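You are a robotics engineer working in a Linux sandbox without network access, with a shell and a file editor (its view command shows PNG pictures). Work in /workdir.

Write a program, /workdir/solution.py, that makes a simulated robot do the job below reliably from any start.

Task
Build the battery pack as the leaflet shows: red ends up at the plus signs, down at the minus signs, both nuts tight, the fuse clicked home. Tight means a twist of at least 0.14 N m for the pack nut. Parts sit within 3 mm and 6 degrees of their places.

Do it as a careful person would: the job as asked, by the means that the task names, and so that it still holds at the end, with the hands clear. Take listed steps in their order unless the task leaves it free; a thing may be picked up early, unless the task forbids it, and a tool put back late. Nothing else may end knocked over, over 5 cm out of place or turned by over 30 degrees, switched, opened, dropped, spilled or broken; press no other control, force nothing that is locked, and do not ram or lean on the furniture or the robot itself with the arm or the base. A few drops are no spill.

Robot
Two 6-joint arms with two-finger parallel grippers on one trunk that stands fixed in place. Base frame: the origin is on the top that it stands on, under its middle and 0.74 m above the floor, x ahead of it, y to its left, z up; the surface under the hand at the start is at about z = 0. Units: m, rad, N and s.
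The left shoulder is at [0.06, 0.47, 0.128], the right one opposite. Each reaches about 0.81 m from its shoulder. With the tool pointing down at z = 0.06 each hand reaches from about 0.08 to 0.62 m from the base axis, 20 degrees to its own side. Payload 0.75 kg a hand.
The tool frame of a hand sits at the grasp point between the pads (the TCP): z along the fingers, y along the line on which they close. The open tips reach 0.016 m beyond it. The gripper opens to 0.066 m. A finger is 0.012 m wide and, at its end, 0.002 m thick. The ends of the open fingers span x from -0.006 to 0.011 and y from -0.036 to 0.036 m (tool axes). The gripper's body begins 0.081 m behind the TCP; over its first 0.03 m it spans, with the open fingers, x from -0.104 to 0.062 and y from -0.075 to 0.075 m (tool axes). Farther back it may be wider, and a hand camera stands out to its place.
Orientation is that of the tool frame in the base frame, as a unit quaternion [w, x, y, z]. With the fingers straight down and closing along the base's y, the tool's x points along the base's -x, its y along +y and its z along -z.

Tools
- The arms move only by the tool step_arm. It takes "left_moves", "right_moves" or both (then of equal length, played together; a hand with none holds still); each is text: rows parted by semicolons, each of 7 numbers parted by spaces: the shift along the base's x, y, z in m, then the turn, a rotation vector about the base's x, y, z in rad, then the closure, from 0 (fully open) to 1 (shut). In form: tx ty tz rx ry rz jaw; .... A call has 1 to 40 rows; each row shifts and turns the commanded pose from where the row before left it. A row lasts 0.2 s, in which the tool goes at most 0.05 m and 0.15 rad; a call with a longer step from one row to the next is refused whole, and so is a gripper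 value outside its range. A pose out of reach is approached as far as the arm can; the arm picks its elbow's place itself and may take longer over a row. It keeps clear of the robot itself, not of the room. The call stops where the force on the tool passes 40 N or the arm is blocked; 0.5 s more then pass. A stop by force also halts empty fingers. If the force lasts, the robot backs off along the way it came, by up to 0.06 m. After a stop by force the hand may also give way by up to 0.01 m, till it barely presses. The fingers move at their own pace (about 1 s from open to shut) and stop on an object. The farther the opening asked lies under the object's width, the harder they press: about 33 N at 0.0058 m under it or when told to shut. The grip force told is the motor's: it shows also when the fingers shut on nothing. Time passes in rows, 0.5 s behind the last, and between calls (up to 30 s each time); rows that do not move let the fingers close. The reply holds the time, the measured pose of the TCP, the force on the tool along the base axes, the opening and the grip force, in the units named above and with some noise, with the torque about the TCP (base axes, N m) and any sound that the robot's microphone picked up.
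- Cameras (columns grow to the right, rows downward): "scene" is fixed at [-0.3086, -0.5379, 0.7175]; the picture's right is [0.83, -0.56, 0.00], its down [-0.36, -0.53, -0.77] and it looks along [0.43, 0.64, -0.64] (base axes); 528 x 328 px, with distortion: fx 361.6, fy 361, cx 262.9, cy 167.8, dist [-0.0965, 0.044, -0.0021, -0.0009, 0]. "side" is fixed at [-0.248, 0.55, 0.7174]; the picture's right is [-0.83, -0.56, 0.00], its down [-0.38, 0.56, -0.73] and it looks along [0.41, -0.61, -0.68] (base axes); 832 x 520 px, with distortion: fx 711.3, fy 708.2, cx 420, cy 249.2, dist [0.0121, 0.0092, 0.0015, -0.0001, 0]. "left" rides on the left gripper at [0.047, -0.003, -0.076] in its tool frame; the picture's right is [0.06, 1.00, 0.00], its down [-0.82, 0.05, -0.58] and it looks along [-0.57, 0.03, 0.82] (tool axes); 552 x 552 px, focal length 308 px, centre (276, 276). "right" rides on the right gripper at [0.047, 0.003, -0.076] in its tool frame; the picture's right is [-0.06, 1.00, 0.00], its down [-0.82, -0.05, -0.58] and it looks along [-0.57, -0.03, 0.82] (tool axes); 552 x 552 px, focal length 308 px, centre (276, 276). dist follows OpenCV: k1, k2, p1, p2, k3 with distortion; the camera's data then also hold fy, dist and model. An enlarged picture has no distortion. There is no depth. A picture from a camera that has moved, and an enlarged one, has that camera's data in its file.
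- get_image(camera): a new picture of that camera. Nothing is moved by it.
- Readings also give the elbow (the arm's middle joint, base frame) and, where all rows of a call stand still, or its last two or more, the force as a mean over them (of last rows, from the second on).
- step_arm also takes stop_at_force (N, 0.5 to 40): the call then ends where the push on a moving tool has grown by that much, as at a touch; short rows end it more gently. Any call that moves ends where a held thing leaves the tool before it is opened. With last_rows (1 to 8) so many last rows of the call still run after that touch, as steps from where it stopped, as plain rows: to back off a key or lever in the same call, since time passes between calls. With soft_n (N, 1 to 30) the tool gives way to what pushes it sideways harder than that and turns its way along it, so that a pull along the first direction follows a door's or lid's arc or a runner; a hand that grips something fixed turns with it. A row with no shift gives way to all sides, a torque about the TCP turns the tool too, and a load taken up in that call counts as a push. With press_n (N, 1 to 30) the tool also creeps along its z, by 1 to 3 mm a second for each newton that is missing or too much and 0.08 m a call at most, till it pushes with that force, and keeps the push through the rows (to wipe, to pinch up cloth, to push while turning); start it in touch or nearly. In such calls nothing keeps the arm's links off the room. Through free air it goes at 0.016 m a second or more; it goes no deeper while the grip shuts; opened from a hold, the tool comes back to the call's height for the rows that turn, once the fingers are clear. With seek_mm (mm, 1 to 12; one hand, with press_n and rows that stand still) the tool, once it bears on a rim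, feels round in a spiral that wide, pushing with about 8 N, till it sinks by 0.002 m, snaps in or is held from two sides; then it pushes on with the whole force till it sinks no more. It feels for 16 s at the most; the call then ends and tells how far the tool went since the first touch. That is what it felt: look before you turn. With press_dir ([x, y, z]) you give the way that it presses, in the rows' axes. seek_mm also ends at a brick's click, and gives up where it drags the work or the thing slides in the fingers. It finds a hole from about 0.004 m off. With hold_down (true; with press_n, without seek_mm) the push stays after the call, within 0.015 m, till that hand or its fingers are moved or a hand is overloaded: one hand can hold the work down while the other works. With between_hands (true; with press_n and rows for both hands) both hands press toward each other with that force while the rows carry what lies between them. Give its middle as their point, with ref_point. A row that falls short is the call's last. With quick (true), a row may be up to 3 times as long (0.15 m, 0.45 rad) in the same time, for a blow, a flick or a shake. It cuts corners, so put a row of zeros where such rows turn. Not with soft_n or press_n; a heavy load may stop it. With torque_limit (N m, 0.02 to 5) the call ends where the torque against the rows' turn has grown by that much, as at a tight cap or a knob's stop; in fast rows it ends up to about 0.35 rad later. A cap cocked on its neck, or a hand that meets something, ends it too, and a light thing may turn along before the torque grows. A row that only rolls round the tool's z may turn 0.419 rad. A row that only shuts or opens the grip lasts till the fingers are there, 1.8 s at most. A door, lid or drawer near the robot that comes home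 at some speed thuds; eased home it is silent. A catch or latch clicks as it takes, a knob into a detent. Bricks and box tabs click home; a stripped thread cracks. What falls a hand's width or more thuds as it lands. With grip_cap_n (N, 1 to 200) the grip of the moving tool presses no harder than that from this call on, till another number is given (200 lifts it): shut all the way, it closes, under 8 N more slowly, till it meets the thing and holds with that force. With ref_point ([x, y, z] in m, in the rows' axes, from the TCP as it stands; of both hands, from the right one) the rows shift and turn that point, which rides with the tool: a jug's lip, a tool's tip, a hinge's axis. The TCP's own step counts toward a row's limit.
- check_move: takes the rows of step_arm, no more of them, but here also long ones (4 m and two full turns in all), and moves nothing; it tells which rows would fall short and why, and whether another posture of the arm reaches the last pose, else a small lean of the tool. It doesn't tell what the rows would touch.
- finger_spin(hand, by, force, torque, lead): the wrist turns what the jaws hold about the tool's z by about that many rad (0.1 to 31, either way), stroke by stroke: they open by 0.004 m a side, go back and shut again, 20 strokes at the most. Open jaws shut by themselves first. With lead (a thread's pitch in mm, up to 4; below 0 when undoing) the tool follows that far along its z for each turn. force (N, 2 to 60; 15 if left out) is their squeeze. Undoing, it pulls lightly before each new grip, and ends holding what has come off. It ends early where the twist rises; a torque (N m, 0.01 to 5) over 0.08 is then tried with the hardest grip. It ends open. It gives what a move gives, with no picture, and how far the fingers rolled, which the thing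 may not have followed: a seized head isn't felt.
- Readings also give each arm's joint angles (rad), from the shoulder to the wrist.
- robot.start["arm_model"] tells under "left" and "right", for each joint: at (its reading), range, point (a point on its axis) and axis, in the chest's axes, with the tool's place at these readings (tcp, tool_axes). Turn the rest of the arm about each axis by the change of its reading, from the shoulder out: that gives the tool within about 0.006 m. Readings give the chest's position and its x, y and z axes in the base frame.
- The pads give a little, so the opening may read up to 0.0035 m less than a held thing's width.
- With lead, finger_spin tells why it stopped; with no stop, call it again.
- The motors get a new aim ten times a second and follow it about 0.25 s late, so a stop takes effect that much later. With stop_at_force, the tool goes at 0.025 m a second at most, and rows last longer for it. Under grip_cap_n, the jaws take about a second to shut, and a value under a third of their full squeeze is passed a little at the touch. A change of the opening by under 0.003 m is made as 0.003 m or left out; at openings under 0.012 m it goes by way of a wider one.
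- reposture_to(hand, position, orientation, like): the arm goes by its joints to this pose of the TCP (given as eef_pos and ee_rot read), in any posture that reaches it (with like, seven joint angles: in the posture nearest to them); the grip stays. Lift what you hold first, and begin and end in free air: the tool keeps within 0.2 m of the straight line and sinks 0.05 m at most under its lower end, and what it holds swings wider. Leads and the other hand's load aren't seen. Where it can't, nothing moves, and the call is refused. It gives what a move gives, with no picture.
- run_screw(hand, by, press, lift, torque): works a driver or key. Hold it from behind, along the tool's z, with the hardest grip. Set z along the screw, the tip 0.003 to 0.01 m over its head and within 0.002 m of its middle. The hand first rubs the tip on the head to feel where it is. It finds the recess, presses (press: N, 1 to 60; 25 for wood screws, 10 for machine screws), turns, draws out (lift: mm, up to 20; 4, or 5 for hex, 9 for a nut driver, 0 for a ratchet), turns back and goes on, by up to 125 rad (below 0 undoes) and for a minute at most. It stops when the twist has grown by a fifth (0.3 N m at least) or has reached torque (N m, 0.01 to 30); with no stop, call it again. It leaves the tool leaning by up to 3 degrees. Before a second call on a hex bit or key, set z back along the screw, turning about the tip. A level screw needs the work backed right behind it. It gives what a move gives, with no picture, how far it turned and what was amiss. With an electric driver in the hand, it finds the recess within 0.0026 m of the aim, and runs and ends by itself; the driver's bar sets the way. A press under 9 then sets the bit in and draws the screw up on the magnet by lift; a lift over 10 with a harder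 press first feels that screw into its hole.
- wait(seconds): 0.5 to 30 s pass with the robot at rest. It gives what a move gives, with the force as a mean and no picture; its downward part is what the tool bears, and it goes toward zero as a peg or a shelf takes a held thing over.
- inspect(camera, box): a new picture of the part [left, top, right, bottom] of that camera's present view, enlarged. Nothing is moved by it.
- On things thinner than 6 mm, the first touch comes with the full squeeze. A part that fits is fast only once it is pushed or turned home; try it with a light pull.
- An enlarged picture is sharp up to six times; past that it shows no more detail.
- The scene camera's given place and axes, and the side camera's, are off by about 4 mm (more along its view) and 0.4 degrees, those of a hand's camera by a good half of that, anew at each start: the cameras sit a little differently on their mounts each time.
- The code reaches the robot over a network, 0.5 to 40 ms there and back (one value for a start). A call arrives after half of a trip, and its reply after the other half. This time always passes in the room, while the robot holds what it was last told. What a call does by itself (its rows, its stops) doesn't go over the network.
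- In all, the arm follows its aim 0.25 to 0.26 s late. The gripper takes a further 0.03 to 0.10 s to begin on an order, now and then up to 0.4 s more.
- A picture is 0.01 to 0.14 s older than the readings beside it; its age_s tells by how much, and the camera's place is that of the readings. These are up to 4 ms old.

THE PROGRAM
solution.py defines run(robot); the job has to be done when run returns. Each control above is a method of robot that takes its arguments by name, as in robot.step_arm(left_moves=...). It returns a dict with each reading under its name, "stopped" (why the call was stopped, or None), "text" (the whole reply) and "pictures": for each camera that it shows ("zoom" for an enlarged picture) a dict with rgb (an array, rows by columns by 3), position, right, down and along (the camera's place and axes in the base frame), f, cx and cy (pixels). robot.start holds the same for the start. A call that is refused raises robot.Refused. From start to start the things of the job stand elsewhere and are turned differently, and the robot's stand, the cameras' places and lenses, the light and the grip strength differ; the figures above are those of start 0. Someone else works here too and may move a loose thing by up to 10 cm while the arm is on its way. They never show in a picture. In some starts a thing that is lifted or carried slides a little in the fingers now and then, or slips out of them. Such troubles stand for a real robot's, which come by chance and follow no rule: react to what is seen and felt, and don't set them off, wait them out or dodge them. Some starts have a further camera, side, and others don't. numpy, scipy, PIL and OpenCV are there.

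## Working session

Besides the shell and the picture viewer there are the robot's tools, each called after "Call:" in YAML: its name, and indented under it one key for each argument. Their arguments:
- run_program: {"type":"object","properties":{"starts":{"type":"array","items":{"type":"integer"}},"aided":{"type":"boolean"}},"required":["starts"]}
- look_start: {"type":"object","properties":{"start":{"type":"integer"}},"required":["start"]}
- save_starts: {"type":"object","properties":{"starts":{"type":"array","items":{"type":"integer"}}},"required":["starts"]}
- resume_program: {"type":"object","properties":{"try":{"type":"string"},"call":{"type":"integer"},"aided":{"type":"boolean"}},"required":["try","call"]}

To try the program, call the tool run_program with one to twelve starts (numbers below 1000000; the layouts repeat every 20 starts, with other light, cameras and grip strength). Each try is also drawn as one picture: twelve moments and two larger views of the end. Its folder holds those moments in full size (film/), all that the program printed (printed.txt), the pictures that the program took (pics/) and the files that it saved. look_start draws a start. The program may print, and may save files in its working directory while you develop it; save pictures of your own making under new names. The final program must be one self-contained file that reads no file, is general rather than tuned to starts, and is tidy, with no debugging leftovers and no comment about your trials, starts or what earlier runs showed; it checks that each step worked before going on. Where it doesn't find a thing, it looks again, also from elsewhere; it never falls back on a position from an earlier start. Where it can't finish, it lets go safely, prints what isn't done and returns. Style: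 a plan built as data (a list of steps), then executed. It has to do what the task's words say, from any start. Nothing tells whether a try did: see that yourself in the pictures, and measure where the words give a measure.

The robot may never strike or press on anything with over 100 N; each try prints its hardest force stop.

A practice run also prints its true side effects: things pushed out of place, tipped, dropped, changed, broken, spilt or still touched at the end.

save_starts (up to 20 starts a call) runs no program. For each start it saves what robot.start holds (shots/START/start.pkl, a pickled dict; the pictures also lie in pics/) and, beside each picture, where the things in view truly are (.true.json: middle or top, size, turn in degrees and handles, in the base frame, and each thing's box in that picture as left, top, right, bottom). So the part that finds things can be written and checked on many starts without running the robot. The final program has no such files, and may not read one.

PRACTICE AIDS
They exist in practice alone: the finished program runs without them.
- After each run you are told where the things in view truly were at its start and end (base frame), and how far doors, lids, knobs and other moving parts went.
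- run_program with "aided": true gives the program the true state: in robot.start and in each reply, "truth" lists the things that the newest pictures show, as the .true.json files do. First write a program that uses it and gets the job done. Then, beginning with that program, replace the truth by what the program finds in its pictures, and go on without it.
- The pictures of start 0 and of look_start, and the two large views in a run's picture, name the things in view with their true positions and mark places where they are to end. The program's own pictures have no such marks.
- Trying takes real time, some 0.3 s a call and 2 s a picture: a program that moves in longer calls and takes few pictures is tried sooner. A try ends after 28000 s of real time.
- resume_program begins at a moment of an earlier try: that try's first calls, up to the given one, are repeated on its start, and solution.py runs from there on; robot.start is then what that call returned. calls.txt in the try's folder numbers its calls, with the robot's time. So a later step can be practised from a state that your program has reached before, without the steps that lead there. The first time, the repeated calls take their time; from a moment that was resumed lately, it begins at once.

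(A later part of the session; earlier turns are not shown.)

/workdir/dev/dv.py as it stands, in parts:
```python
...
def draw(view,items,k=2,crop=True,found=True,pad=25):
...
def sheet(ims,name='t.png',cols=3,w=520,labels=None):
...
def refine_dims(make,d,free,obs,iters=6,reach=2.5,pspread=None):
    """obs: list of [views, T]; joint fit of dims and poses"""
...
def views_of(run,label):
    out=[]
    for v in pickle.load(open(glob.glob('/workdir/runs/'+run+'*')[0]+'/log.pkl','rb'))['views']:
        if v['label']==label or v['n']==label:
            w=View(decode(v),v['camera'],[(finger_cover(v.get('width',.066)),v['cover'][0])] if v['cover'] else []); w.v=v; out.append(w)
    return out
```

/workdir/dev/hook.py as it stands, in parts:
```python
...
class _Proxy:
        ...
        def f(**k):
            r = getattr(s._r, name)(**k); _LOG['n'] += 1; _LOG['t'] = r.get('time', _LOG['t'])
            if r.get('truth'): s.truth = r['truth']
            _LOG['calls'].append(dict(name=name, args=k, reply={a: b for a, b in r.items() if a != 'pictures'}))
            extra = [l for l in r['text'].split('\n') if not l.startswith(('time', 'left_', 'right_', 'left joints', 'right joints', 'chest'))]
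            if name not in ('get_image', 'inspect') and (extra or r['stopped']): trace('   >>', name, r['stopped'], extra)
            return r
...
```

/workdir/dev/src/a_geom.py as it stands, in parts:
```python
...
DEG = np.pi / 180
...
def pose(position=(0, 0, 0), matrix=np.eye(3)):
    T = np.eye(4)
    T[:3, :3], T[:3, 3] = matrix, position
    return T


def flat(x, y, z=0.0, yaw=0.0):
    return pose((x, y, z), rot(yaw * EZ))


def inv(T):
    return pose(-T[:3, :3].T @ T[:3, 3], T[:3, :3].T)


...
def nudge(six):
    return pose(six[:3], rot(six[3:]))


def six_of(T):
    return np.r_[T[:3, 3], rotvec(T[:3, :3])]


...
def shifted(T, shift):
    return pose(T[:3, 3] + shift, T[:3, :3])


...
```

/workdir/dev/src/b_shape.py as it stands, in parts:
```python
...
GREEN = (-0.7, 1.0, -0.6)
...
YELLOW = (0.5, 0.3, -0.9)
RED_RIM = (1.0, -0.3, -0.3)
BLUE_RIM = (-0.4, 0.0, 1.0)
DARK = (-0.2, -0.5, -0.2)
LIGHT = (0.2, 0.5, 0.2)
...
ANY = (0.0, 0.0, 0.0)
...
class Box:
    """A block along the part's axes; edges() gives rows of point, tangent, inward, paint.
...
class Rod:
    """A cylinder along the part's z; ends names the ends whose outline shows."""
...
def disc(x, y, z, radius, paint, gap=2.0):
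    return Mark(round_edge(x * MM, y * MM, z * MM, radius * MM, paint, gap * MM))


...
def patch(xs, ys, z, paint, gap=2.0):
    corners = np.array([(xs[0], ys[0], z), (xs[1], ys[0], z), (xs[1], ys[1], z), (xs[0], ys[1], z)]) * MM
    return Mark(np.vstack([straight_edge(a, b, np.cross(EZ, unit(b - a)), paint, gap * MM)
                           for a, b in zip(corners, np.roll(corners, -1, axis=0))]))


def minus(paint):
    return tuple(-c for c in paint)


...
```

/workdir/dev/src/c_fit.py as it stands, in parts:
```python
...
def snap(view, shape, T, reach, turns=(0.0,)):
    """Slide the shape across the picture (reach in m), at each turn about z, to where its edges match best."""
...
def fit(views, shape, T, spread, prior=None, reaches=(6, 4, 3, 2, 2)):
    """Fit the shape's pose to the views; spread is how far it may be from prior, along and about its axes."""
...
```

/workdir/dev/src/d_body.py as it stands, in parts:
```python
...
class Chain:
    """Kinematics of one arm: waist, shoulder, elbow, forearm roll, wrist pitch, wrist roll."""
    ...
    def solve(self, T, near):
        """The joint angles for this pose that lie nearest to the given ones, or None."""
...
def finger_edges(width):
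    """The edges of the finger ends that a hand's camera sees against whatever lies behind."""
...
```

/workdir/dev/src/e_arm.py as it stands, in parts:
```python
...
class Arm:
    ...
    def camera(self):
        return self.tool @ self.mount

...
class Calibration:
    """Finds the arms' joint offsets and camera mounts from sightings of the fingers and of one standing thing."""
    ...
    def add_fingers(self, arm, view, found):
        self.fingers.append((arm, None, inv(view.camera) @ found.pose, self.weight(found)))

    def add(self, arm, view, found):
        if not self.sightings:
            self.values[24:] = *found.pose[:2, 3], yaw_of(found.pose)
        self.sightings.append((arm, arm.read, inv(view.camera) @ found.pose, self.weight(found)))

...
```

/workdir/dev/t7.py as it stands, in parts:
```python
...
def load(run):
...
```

View /workdir/dev/t.png

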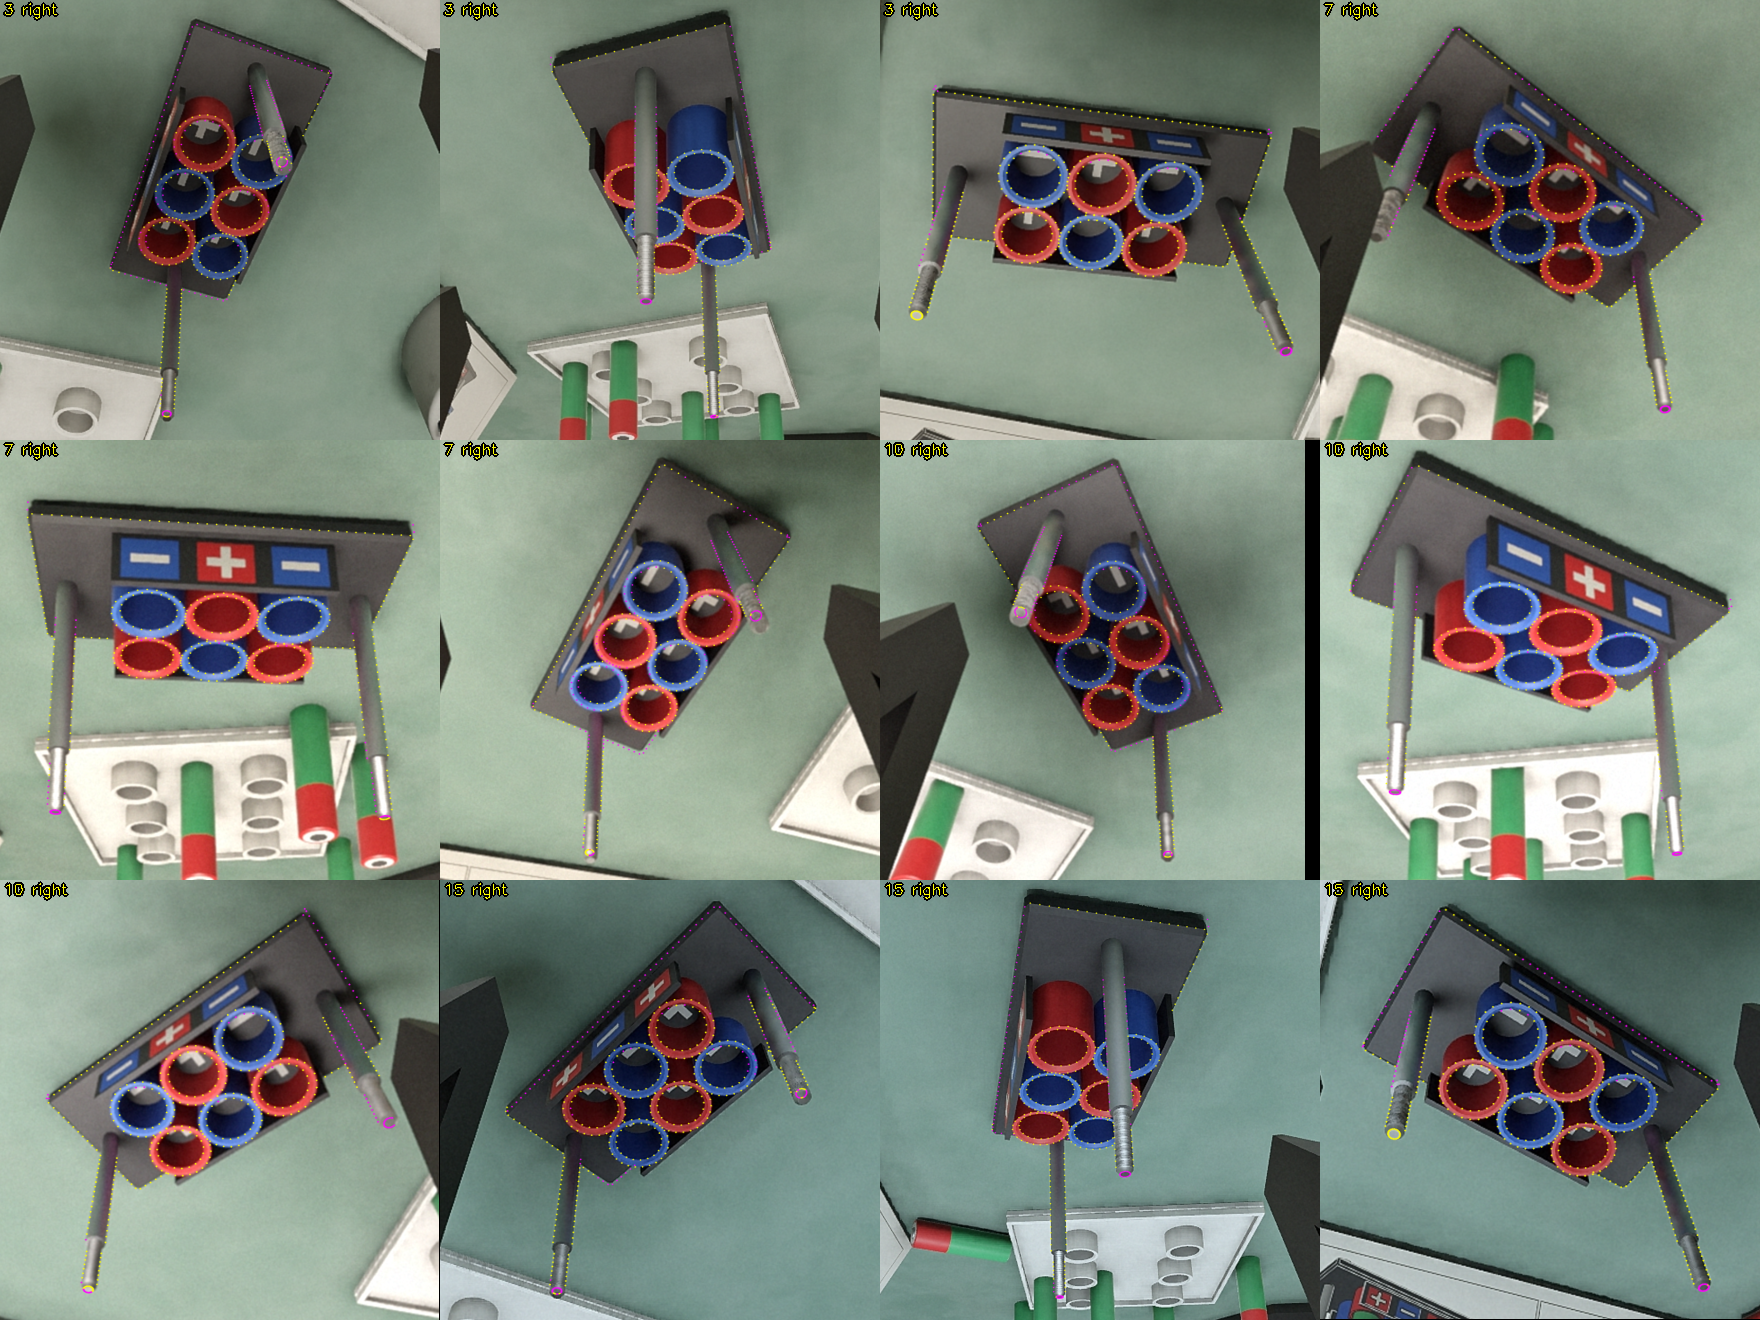

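```bash
cd /workdir/dev && cat > t14.py <<'E'
exec(open('dv.py').read())
import time
def holder_shape(d):
    s=[Box((-62,62),(-30,30),(0,d['bz']),DARK,3,crease=LIGHT,foot=False)]
    for i in(-1,0,1):
        for j in(-1,1):
            plus=(i==0)==(j>0); p=RED_RIM if plus else BLUE_RIM; x,y=i*24,j*12
            s+=[Rod(x,y,(6,26.8),12.1),disc(x,y,d['oz'],d['ro'],p,3),disc(x,y,d['iz'],d['ri'],minus(p),3)]
    for i in(-1,1):
        s+=[Rod(i*52,0,(20,73),d['pr'],ANY,(),3),Rod(i*52,0,(76,d['tz']),d['tr'],ANY,(1,),1.),Box((-36,36),sorted((i*24,i*26)),(6,26))]
    return s
d=dict(bz=6.2,oz=28,ro=12.1,iz=26.8,ri=9.3,pr=3.4,tz=92.5,tr=2.5)
def best_fit(v,S,T):
    F=fit([v],S,T,[.03]*3+[.1]*3,reaches=(4,3,2)); C=pose((0,0,.028))
    for st in (.04,.015):
        T=F.pose
        F=max([F]+[fit([v],S,T@C@nudge([0,0,0,a*st,b*st,0])@inv(C),[.03]*3+[.1]*3,reaches=(4,3,2,2)) for a in(-1,0,1) for b in(-1,0,1)],key=lambda f:f.share)
    return F
class A:
    def __init__(s,side): s.side=side; s.chain=Chain(side)
S=holder_shape(d); obs=[]
for s in (0,3,7,10,11,14,15,18):
    arms=(A('left'),A('right')); cal=Calibration(arms); t0=time.time(); sh=[]
    for v in views_of(f'010_start{s}','fingers'):
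        v.cover=[]; E=finger_edges(.066); tool=v.v['tool']
        F=max((fit([v],E,snap(v,E,shifted(tool,dz*v.camera[:3,2]),.007),[.004]*3+[.005]*3,tool) for dz in(-.004,0,.004)),key=lambda f:f.share)
        cal.add_fingers(arms[v.v['side']=='right'],v,F)
    for v in views_of(f'010_start{s}','holder'):
        a=arms[v.v['side']=='right']; a.read=v.v['read']; F=best_fit(v,S,v.v['items'][0][0]); cal.add(a,v,F); sh.append(F.share); obs.append([[v],F.pose])
    print(s,np.array(sh),round(cal.solve(),2),arms[1].offsets/DEG,round(time.time()-t0,1))
refine_dims(holder_shape,d,list(d),obs,4)
E
python t14.py
```

```text
0 [0.88 0.88 0.91 0.88 0.96 0.87] 0.97 [ 0.48  0.25  0.08 -0.84 -0.48  0.68] 6.6
3 [0.81 0.82 0.92 0.85 0.85 0.93] 4.13 [ 1.96  0.53 -0.31 -4.36  0.94  2.57] 5.1
7 [0.92 0.88 0.88 0.83 0.89 0.76] 1.22 [ 0.05 -0.14  0.02  0.3  -1.64  1.44] 5.1
10 [0.88 0.83 0.9  0.85 0.9  0.84] 1.71 [ 0.53 -0.01  0.    0.87 -1.43 -0.74] 4.8
11 [0.82 0.87 0.79 0.92 0.93 0.91] 2.07 [ 0.48  0.33 -0.06 -1.13 -1.96  2.66] 6.1
14 [0.89 0.8  0.89 0.93 0.94 0.82] 1.26 [-0.82 -0.17  0.02  2.42  0.46 -1.94] 7.0
15 [0.87 0.78 0.93 0.84 0.86 0.87] 1.29 [-0.57  0.41 -0.64  0.62  1.64 -0.69] 6.8
18 [0.93 0.89 0.89 0.86 0.92 0.74] 1.82 [-1.55 -0.15 -0.35  4.08 -1.5  -1.16] 7.4
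med|r| 0.183 21396 {'bz': 6.5, 'oz': 28.08, 'ro': 12.12, 'iz': 26.87, 'ri': 9.25, 'pr': 3.44, 'tz': 92.25, 'tr': 2.48}
```

```bash
cd /workdir/dev && cat > t15.py <<'E'
exec(open('dv.py').read())
import sys
ims=[];lab=[]
for s in map(int,sys.argv[2].split(',')):
    for v in views_of(f'010_start{s}',sys.argv[1]):
        ims.append(v.rgb.astype(np.uint8)[:,:,::-1].copy()); lab.append(f"{s} {v.v['n']}")
sheet(ims,cols=int(sys.argv[3]),w=int(sys.argv[4]),labels=lab)
E
python t15.py 'protection board zoom' 0,7,10,11 4 460; cp t.png t2.png;  python t15.py 'pack nut zoom' 0,3,7,10,11,14 6 280; cp t.png t3.png; python t15.py 'blade fuse zoom' 0,3,7,10,11,14 6 280; python -c "
import cv2,numpy as np
cv2.imwrite('t.png',np.vstack([cv2.imread('t3.png'),cv2.imread('t.png')]))"
```

```text
(no output)
```

View /workdir/dev/t2.png

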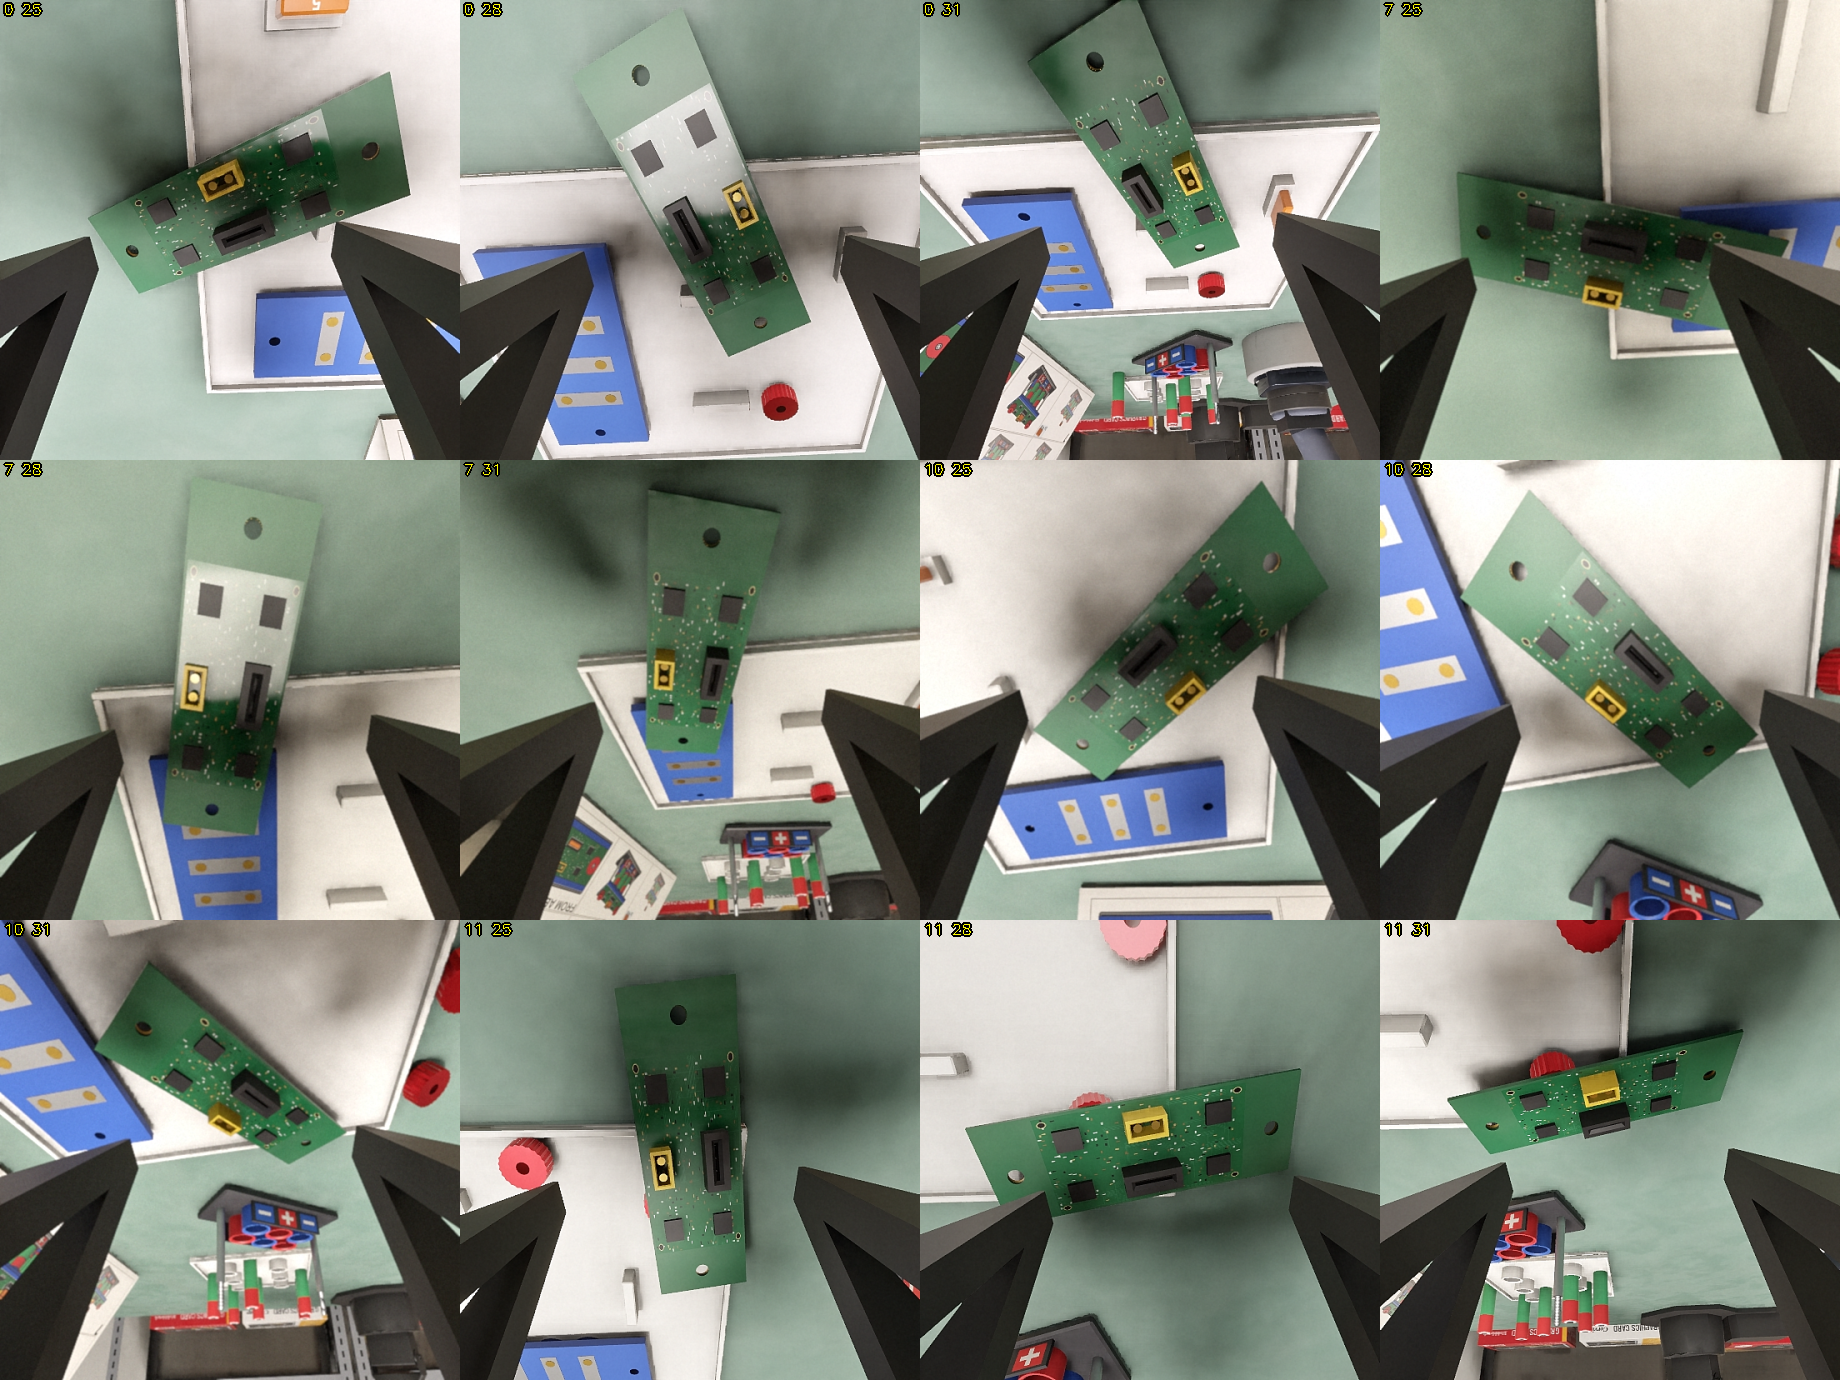

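View /workdir/dev/t.png

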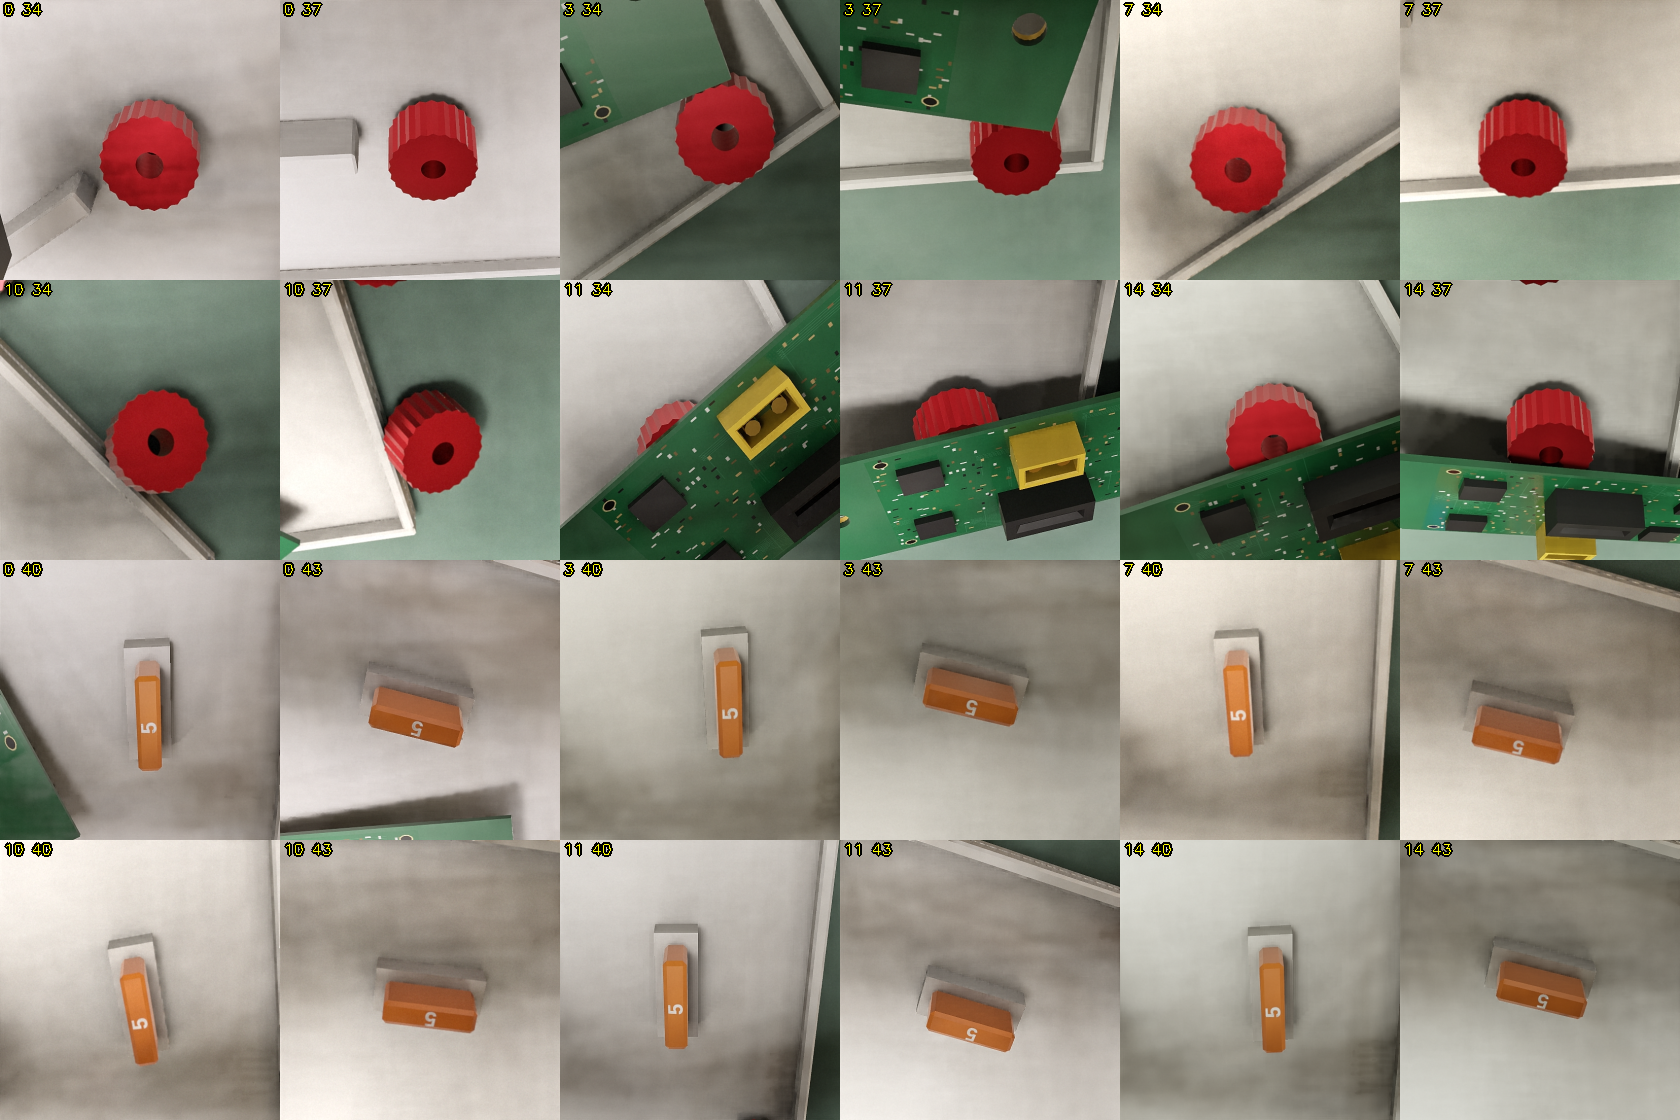

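```bash
cd /workdir/dev && python - <<'E'
import pickle
L=pickle.load(open('../runs/010_start10/log.pkl','rb'))
for t in L['truth']: print(t)
print(L['H'])
E
sed -n 1,60p t11.py
```

```text
{'name': 'cell holder', 'centre': [0.303, 0.008, 0.047], 'size': [0.124, 0.06, 0.094], 'yaw': 145.0, 'tilt': 0, 'foot_top_z': [0.0, 0.094]}
{'name': 'pack cell', 'centre': [0.253, 0.27, 0.037], 'size': [0.018, 0.018, 0.065], 'yaw': 54.0, 'tilt': 0, 'foot_top_z': [0.004, 0.069]}
{'name': 'pack cell', 'centre': [0.256, 0.215, 0.037], 'size': [0.018, 0.018, 0.065], 'yaw': 52.0, 'tilt': 0, 'foot_top_z': [0.004, 0.069]}
{'name': 'pack cell', 'centre': [0.367, 0.282, 0.037], 'size': [0.018, 0.018, 0.065], 'yaw': 175.0, 'tilt': 0, 'foot_top_z': [0.004, 0.069]}
{'name': 'pack cell', 'centre': [0.325, 0.25, 0.037], 'size': [0.018, 0.018, 0.065], 'yaw': -23.0, 'tilt': 0, 'foot_top_z': [0.004, 0.069]}
{'name': 'pack cell', 'centre': [0.329, 0.14, 0.037], 'size': [0.018, 0.018, 0.065], 'yaw': -81.0, 'tilt': 0, 'foot_top_z': [0.004, 0.069]}
{'name': 'pack cell', 'centre': [0.389, 0.208, 0.037], 'size': [0.018, 0.018, 0.065], 'yaw': 24.0, 'tilt': 0, 'foot_top_z': [0.004, 0.069]}
{'name': 'contact plate', 'centre': [0.404, -0.184, 0.009], 'size': [0.124, 0.054, 0.01], 'yaw': -84.0, 'tilt': 0, 'foot_top_z': [0.004, 0.014]}
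{'name': 'protection board', 'centre': [0.316, -0.155, 0.02], 'size': [0.124, 0.042, 0.013], 'yaw': -49.0, 'tilt': 0, 'foot_top_z': [0.014, 0.027]}
{'name': 'blade fuse', 'centre': [0.277, -0.248, 0.014], 'size': [0.019, 0.005, 0.02], 'yaw': -84.0, 'tilt': 0, 'foot_top_z': [0.004, 0.024]}
{'name': 'pack nut', 'centre': [0.224, -0.146, 0.008], 'size': [0.02, 0.02, 0.013], 'yaw': 0.0, 'tilt': 28, 'foot_top_z': [-0.003, 0.02]}
{'name': 'pack nut', 'centre': [0.229, -0.195, 0.007], 'size': [0.02, 0.02, 0.013], 'yaw': -126.0, 'tilt': 0, 'foot_top_z': [0.0, 0.013]}
{'name': 'lid tray', 'centre': [0.344, -0.191, 0.008], 'size': [0.18, 0.21, 0.016], 'yaw': -84.0, 'tilt': 0, 'foot_top_z': [0.0, 0.016]}
{'name': 'battery pack leaflet', 'centre': [0.588, -0.016, 0.133], 'size': [0.42, 0.193, 0.265], 'yaw': -93.0, 'tilt': 0, 'foot_top_z': [0.0, 0.265]}
{'name': 'cell tray', 'centre': [0.324, 0.212, 0.009], 'size': [0.17, 0.16, 0.018], 'yaw': -86.0, 'tilt': 0, 'foot_top_z': [0.0, 0.018]}
[[-0.82958339 -0.55838285  0.          0.300424  ]
 [ 0.55838285 -0.82958339  0.          0.01172504]
 [ 0.          0.          1.          0.        ]
 [ 0.          0.          0.          1.        ]]
from dv import *
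ims=[]
# parts on the lid tray
L=pickle.load(open('../runs/007_start12/log.pkl','rb'))['log']
from kin import quat2R
def views(tag):
    out=[]
    for l in L:
        if l['tag']==tag and l['reply']['pictures']:
            p=decode(list(l['reply']['pictures'].values())[0]); st=l['state']
            out.append(View(p,campose(p),[(finger_cover(.066),pose(st['right_eef_pos'],quat2R(st['right_ee_rot'])))]))
    return out
def plate(d):
    s=[Box((-62,62),(-27,27),(-d['t'],0),BLUE)]
    for i in(-1,0,1):
        s+=[patch((i*d['p']-d['sw'],i*d['p']+d['sw']),(-d['sl'],d['sl']),0.2,NOT_BLUE)]+[disc(i*d['p'],j*12,.4,d['rd'],YELLOW) for j in(-1,1)]
    return s+[disc(i*52,0,0,d['rh'],NOT_BLUE,1) for i in(-1,1)]
def board(d):
    s=[Box((-62,62),(-21,21),(-d['t'],0),GREEN),Box((-d['sx'],d['sx']),(d['s0'],d['s1']),(0,d['sh']),minus(GREEN),2),Box((-d['yx'],d['yx']),(d['y0'],d['y1']),(0,d['yh']),YELLOW,2)]
    s+=[Box((i*d['cx']-d['c'],i*d['cx']+d['c']),(j*d['cy']-d['c'],j*d['cy']+d['c']),(0,d['ch']),minus(GREEN),2) for i in(-1,1) for j in(-1,1)]
    return s+[disc(i*52,0,0,d['rh'],minus(GREEN),1) for i in(-1,1)]+[patch((-d['lx'],d['lx']),((d['s0']+d['s1'])/2-d['ly'],(d['s0']+d['s1'])/2+d['ly']),d['sh'],DARK,1.5)]
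b=dict(t=2.5,sx=13,s0=-14,s1=-4,sh=10,yx=7.5,y0=9,y1=17,yh=8,cx=29,cy=11.3,c=4.5,ch=1.5,rh=2.8,lx=8.5,ly=1.4); obs=[]
for v in views('protection board')[:6]+views('contact plate')[2:3]:
    best=None
    for yaw in(142,):
      for tilt in(.08,.13):
        T=snap(v,board(b),flat(.281,-.134,.015,yaw*DEG)@nudge([0,0,0,0,tilt,0]),.025,np.radians([-4,0,4])); F=fit([v],board(b),T,[.02]*3+[.1]*3,reaches=(20,14,10,8,6,4,3,2))
        if best is None or F.share>best.share: best=F
    obs.append([[v],best.pose]); print(six_of(best.pose)*np.repeat([1e3,57.3],3),best.share)
refine_dims(board,b,list(b),obs,reach=4,iters=4); refine_dims(board,b,list(b),obs,reach=3,iters=4)
ims+=[draw(v,[(board(b),T)],2) for (v,),T in obs[1:6:2]]

def nut(d): return [Rod(0,0,(-6.5,6.5),d['r'],RED,gap=1.5),disc(0,0,6.5,d['rh'],(-1,0,0),.8)]
n=dict(r=9.8,rh=2.5); obs=[]
for v,c in [(v,(.217,-.19,.0105)) for v in views('blade fuse')[1:4:2]]+[(v,(.195,-.119,.011)) for v in views('pack nut')[1:2]]:
    T=snap(v,nut(n),flat(*c),.015); F=fit([v],nut(n),T,[.01]*3+[.2,.2,.01],reaches=(14,10,8,6,4,3,2)); obs.append([[v],F.pose]); print(six_of(F.pose)*np.repeat([1e3,57.3],3),F.share)
refine_dims(nut,n,list(n),obs,reach=3,pspread=[.01]*3+[.2,.2,.01])
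ims+=[draw(v,[(nut(n),T)],2) for (v,),T in obs]
def fuse(d): return [Box((-d['x'],d['x']),(-d['y'],d['y']),(-d['h'],0),ORANGE,1,foot=False),Box((-12,12),(-5,5),(-20,-12))]
f=dict(x=9.5,y=2.5,h=12); obs=[]
for v in views('blade fuse')[1:4:2]+views('protection board')[3:4]:
    T=snap(v,fuse(f),flat(.22,-.245,.024,-87*DEG),.015); F=fit([v],fuse(f),T,[.005,.005,.001]+[.01,.01,.05],reaches=(8,6,4,3,2)); obs.append([[v],F.pose]); print(six_of(F.pose)*np.repeat([1e3,57.3],3),F.share)
ims+=[draw(v,[(fuse(f),T)],2,pad=50) for (v,),T in obs]
sheet(ims,w=560)
```

```bash
cd /workdir/dev && cat > t16.py <<'E'
exec(open('dv.py').read())
NG=(0.3,-1,0.2)
def board(d):
    s=[Box((-d['X'],d['X']),(-d['Y'],d['Y']),(-d['t'],0),GREEN),Box((-d['sx'],d['sx']),(d['s0'],d['s1']),(0,d['sh']),NG,2),Box((-d['yx'],d['yx']),(d['y0'],d['y1']),(0,d['yh']),YELLOW,2)]
    s+=[Box((i*d['cx']-d['c'],i*d['cx']+d['c']),(j*d['cy']-d['c'],j*d['cy']+d['c']),(0,d['ch']),NG,2) for i in(-1,1) for j in(-1,1)]
    return s+[disc(i*d['hx'],0,0,d['rh'],ANY,1) for i in(-1,1)]+[patch((-d['lx'],d['lx']),((d['s0']+d['s1'])/2-d['ly'],(d['s0']+d['s1'])/2+d['ly']),d['sh'],DARK,1.5)]
b=dict(X=62,Y=21,hx=52,t=2.2,sx=12,s0=-14,s1=-4,sh=10.5,yx=7.5,y0=9,y1=17,yh=8.7,cx=29,cy=11.2,c=4.4,ch=1.8,rh=2.8,lx=8.7,ly=1.5); obs=[]; ims=[]
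S=board(b)
for s in (0,3,7,10,11,14,18):
    L=pickle.load(open(f'../runs/010_start{s}/log.pkl','rb')); t=[t for t in L['truth'] if t['name']=='protection board'][0]
    V=views_of(f'010_start{s}','protection board zoom'); c=np.array(t['centre'])-[0,0,.004]
    best=None
    for yaw in (0,180):
        for tx,ty in [(0,0)]+[(np.cos(a)*t['tilt']*DEG,np.sin(a)*t['tilt']*DEG) for a in np.arange(8)*np.pi/4]*(t['tilt']>2):
            T=snap(V[1],S,flat(*c,(t['yaw']+yaw)*DEG)@nudge([0,0,0,tx,ty,0]),.025,np.radians([-4,0,4])); F=fit(V[1:2],S,T,[.01]*3+[.1]*3,reaches=(14,10,8,6,4,3,2))
            if best is None or F.share>best.share: best=F
    F=fit(V,S,best.pose,[.01]*3+[.1]*3,reaches=(10,8,6,4,3,2)); print(s,t['centre'],t['yaw'],t['tilt'],six_of(F.pose)*np.repeat([1e3,57.3],3),round(best.share,2),round(F.share,2))
    for v in V:
        G=fit([v],S,F.pose,[.003]*3+[.03]*3,reaches=(6,4,3,2))
        if G.share>.4: obs.append([[v],G.pose])
free=[k for k in b if k not in('X',)]
refine_dims(board,b,free,obs,reach=4,iters=4); refine_dims(board,b,free,obs,reach=2.5,iters=4)
ims=[draw(v,[(board(b),T)],2) for (v,),T in obs[::3][:6]]
sheet(ims,w=600); pickle.dump([(v.v,T) for (v,),T in obs],open('board_obs.pkl','wb'))
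E
python t16.py
```

```text
0 [0.127, -0.27, 0.016] 112.0 8 [ 126.21 -268.91   14.17    4.52   -7.15  111.54] 0.58 0.43
3 [0.153, -0.157, 0.021] -15.0 2 [ 147.59 -158.74   17.9    -3.04    0.34  -14.82] 0.63 0.47
7 [0.341, -0.229, 0.014] -103.0 8 [ 345.54 -229.71   12.66    3.37    9.53 -102.63] 0.5 0.37
10 [0.316, -0.155, 0.02] -49.0 0 [ 315.81 -150.74   17.32   -2.02    0.22  -47.99] 0.64 0.56
11 [0.199, -0.157, 0.018] -177.0 12 [ 205.21 -156.79   14.67   15.18  -11.42 -176.51] 0.6 0.6
14 [0.161, -0.059, 0.016] -18.0 18 [159.8  -57.71  13.33 -18.22  -3.07 -19.44] 0.65 0.58
18 [0.179, -0.113, 0.021] 36.0 1 [ 188.99 -111.82   17.99   -1.46    1.     36.3 ] 0.59 0.52
med|r| 0.358 5989 {'Y': 20.91, 'hx': 52.01, 't': 1.63, 'sx': 11.55, 's0': -13.64, 's1': -4.35, 'sh': 9.43, 'yx': 7.53, 'y0': 9.0, 'y1': 17.04, 'yh': 9.16, 'cx': 28.91, 'cy': 11.1, 'c': 4.38, 'ch': 1.74, 'rh': 2.94, 'lx': 8.94, 'ly': 2.01}
med|r| 0.206 5530 {'Y': 20.92, 'hx': 52.04, 't': 1.62, 'sx': 11.56, 's0': -13.67, 's1': -4.33, 'sh': 8.92, 'yx': 7.54, 'y0': 9.01, 'y1': 17.06, 'yh': 9.09, 'cx': 28.19, 'cy': 11.03, 'c': 4.09, 'ch': 1.8, 'rh': 2.97, 'lx': 8.95, 'ly': 1.99}
```

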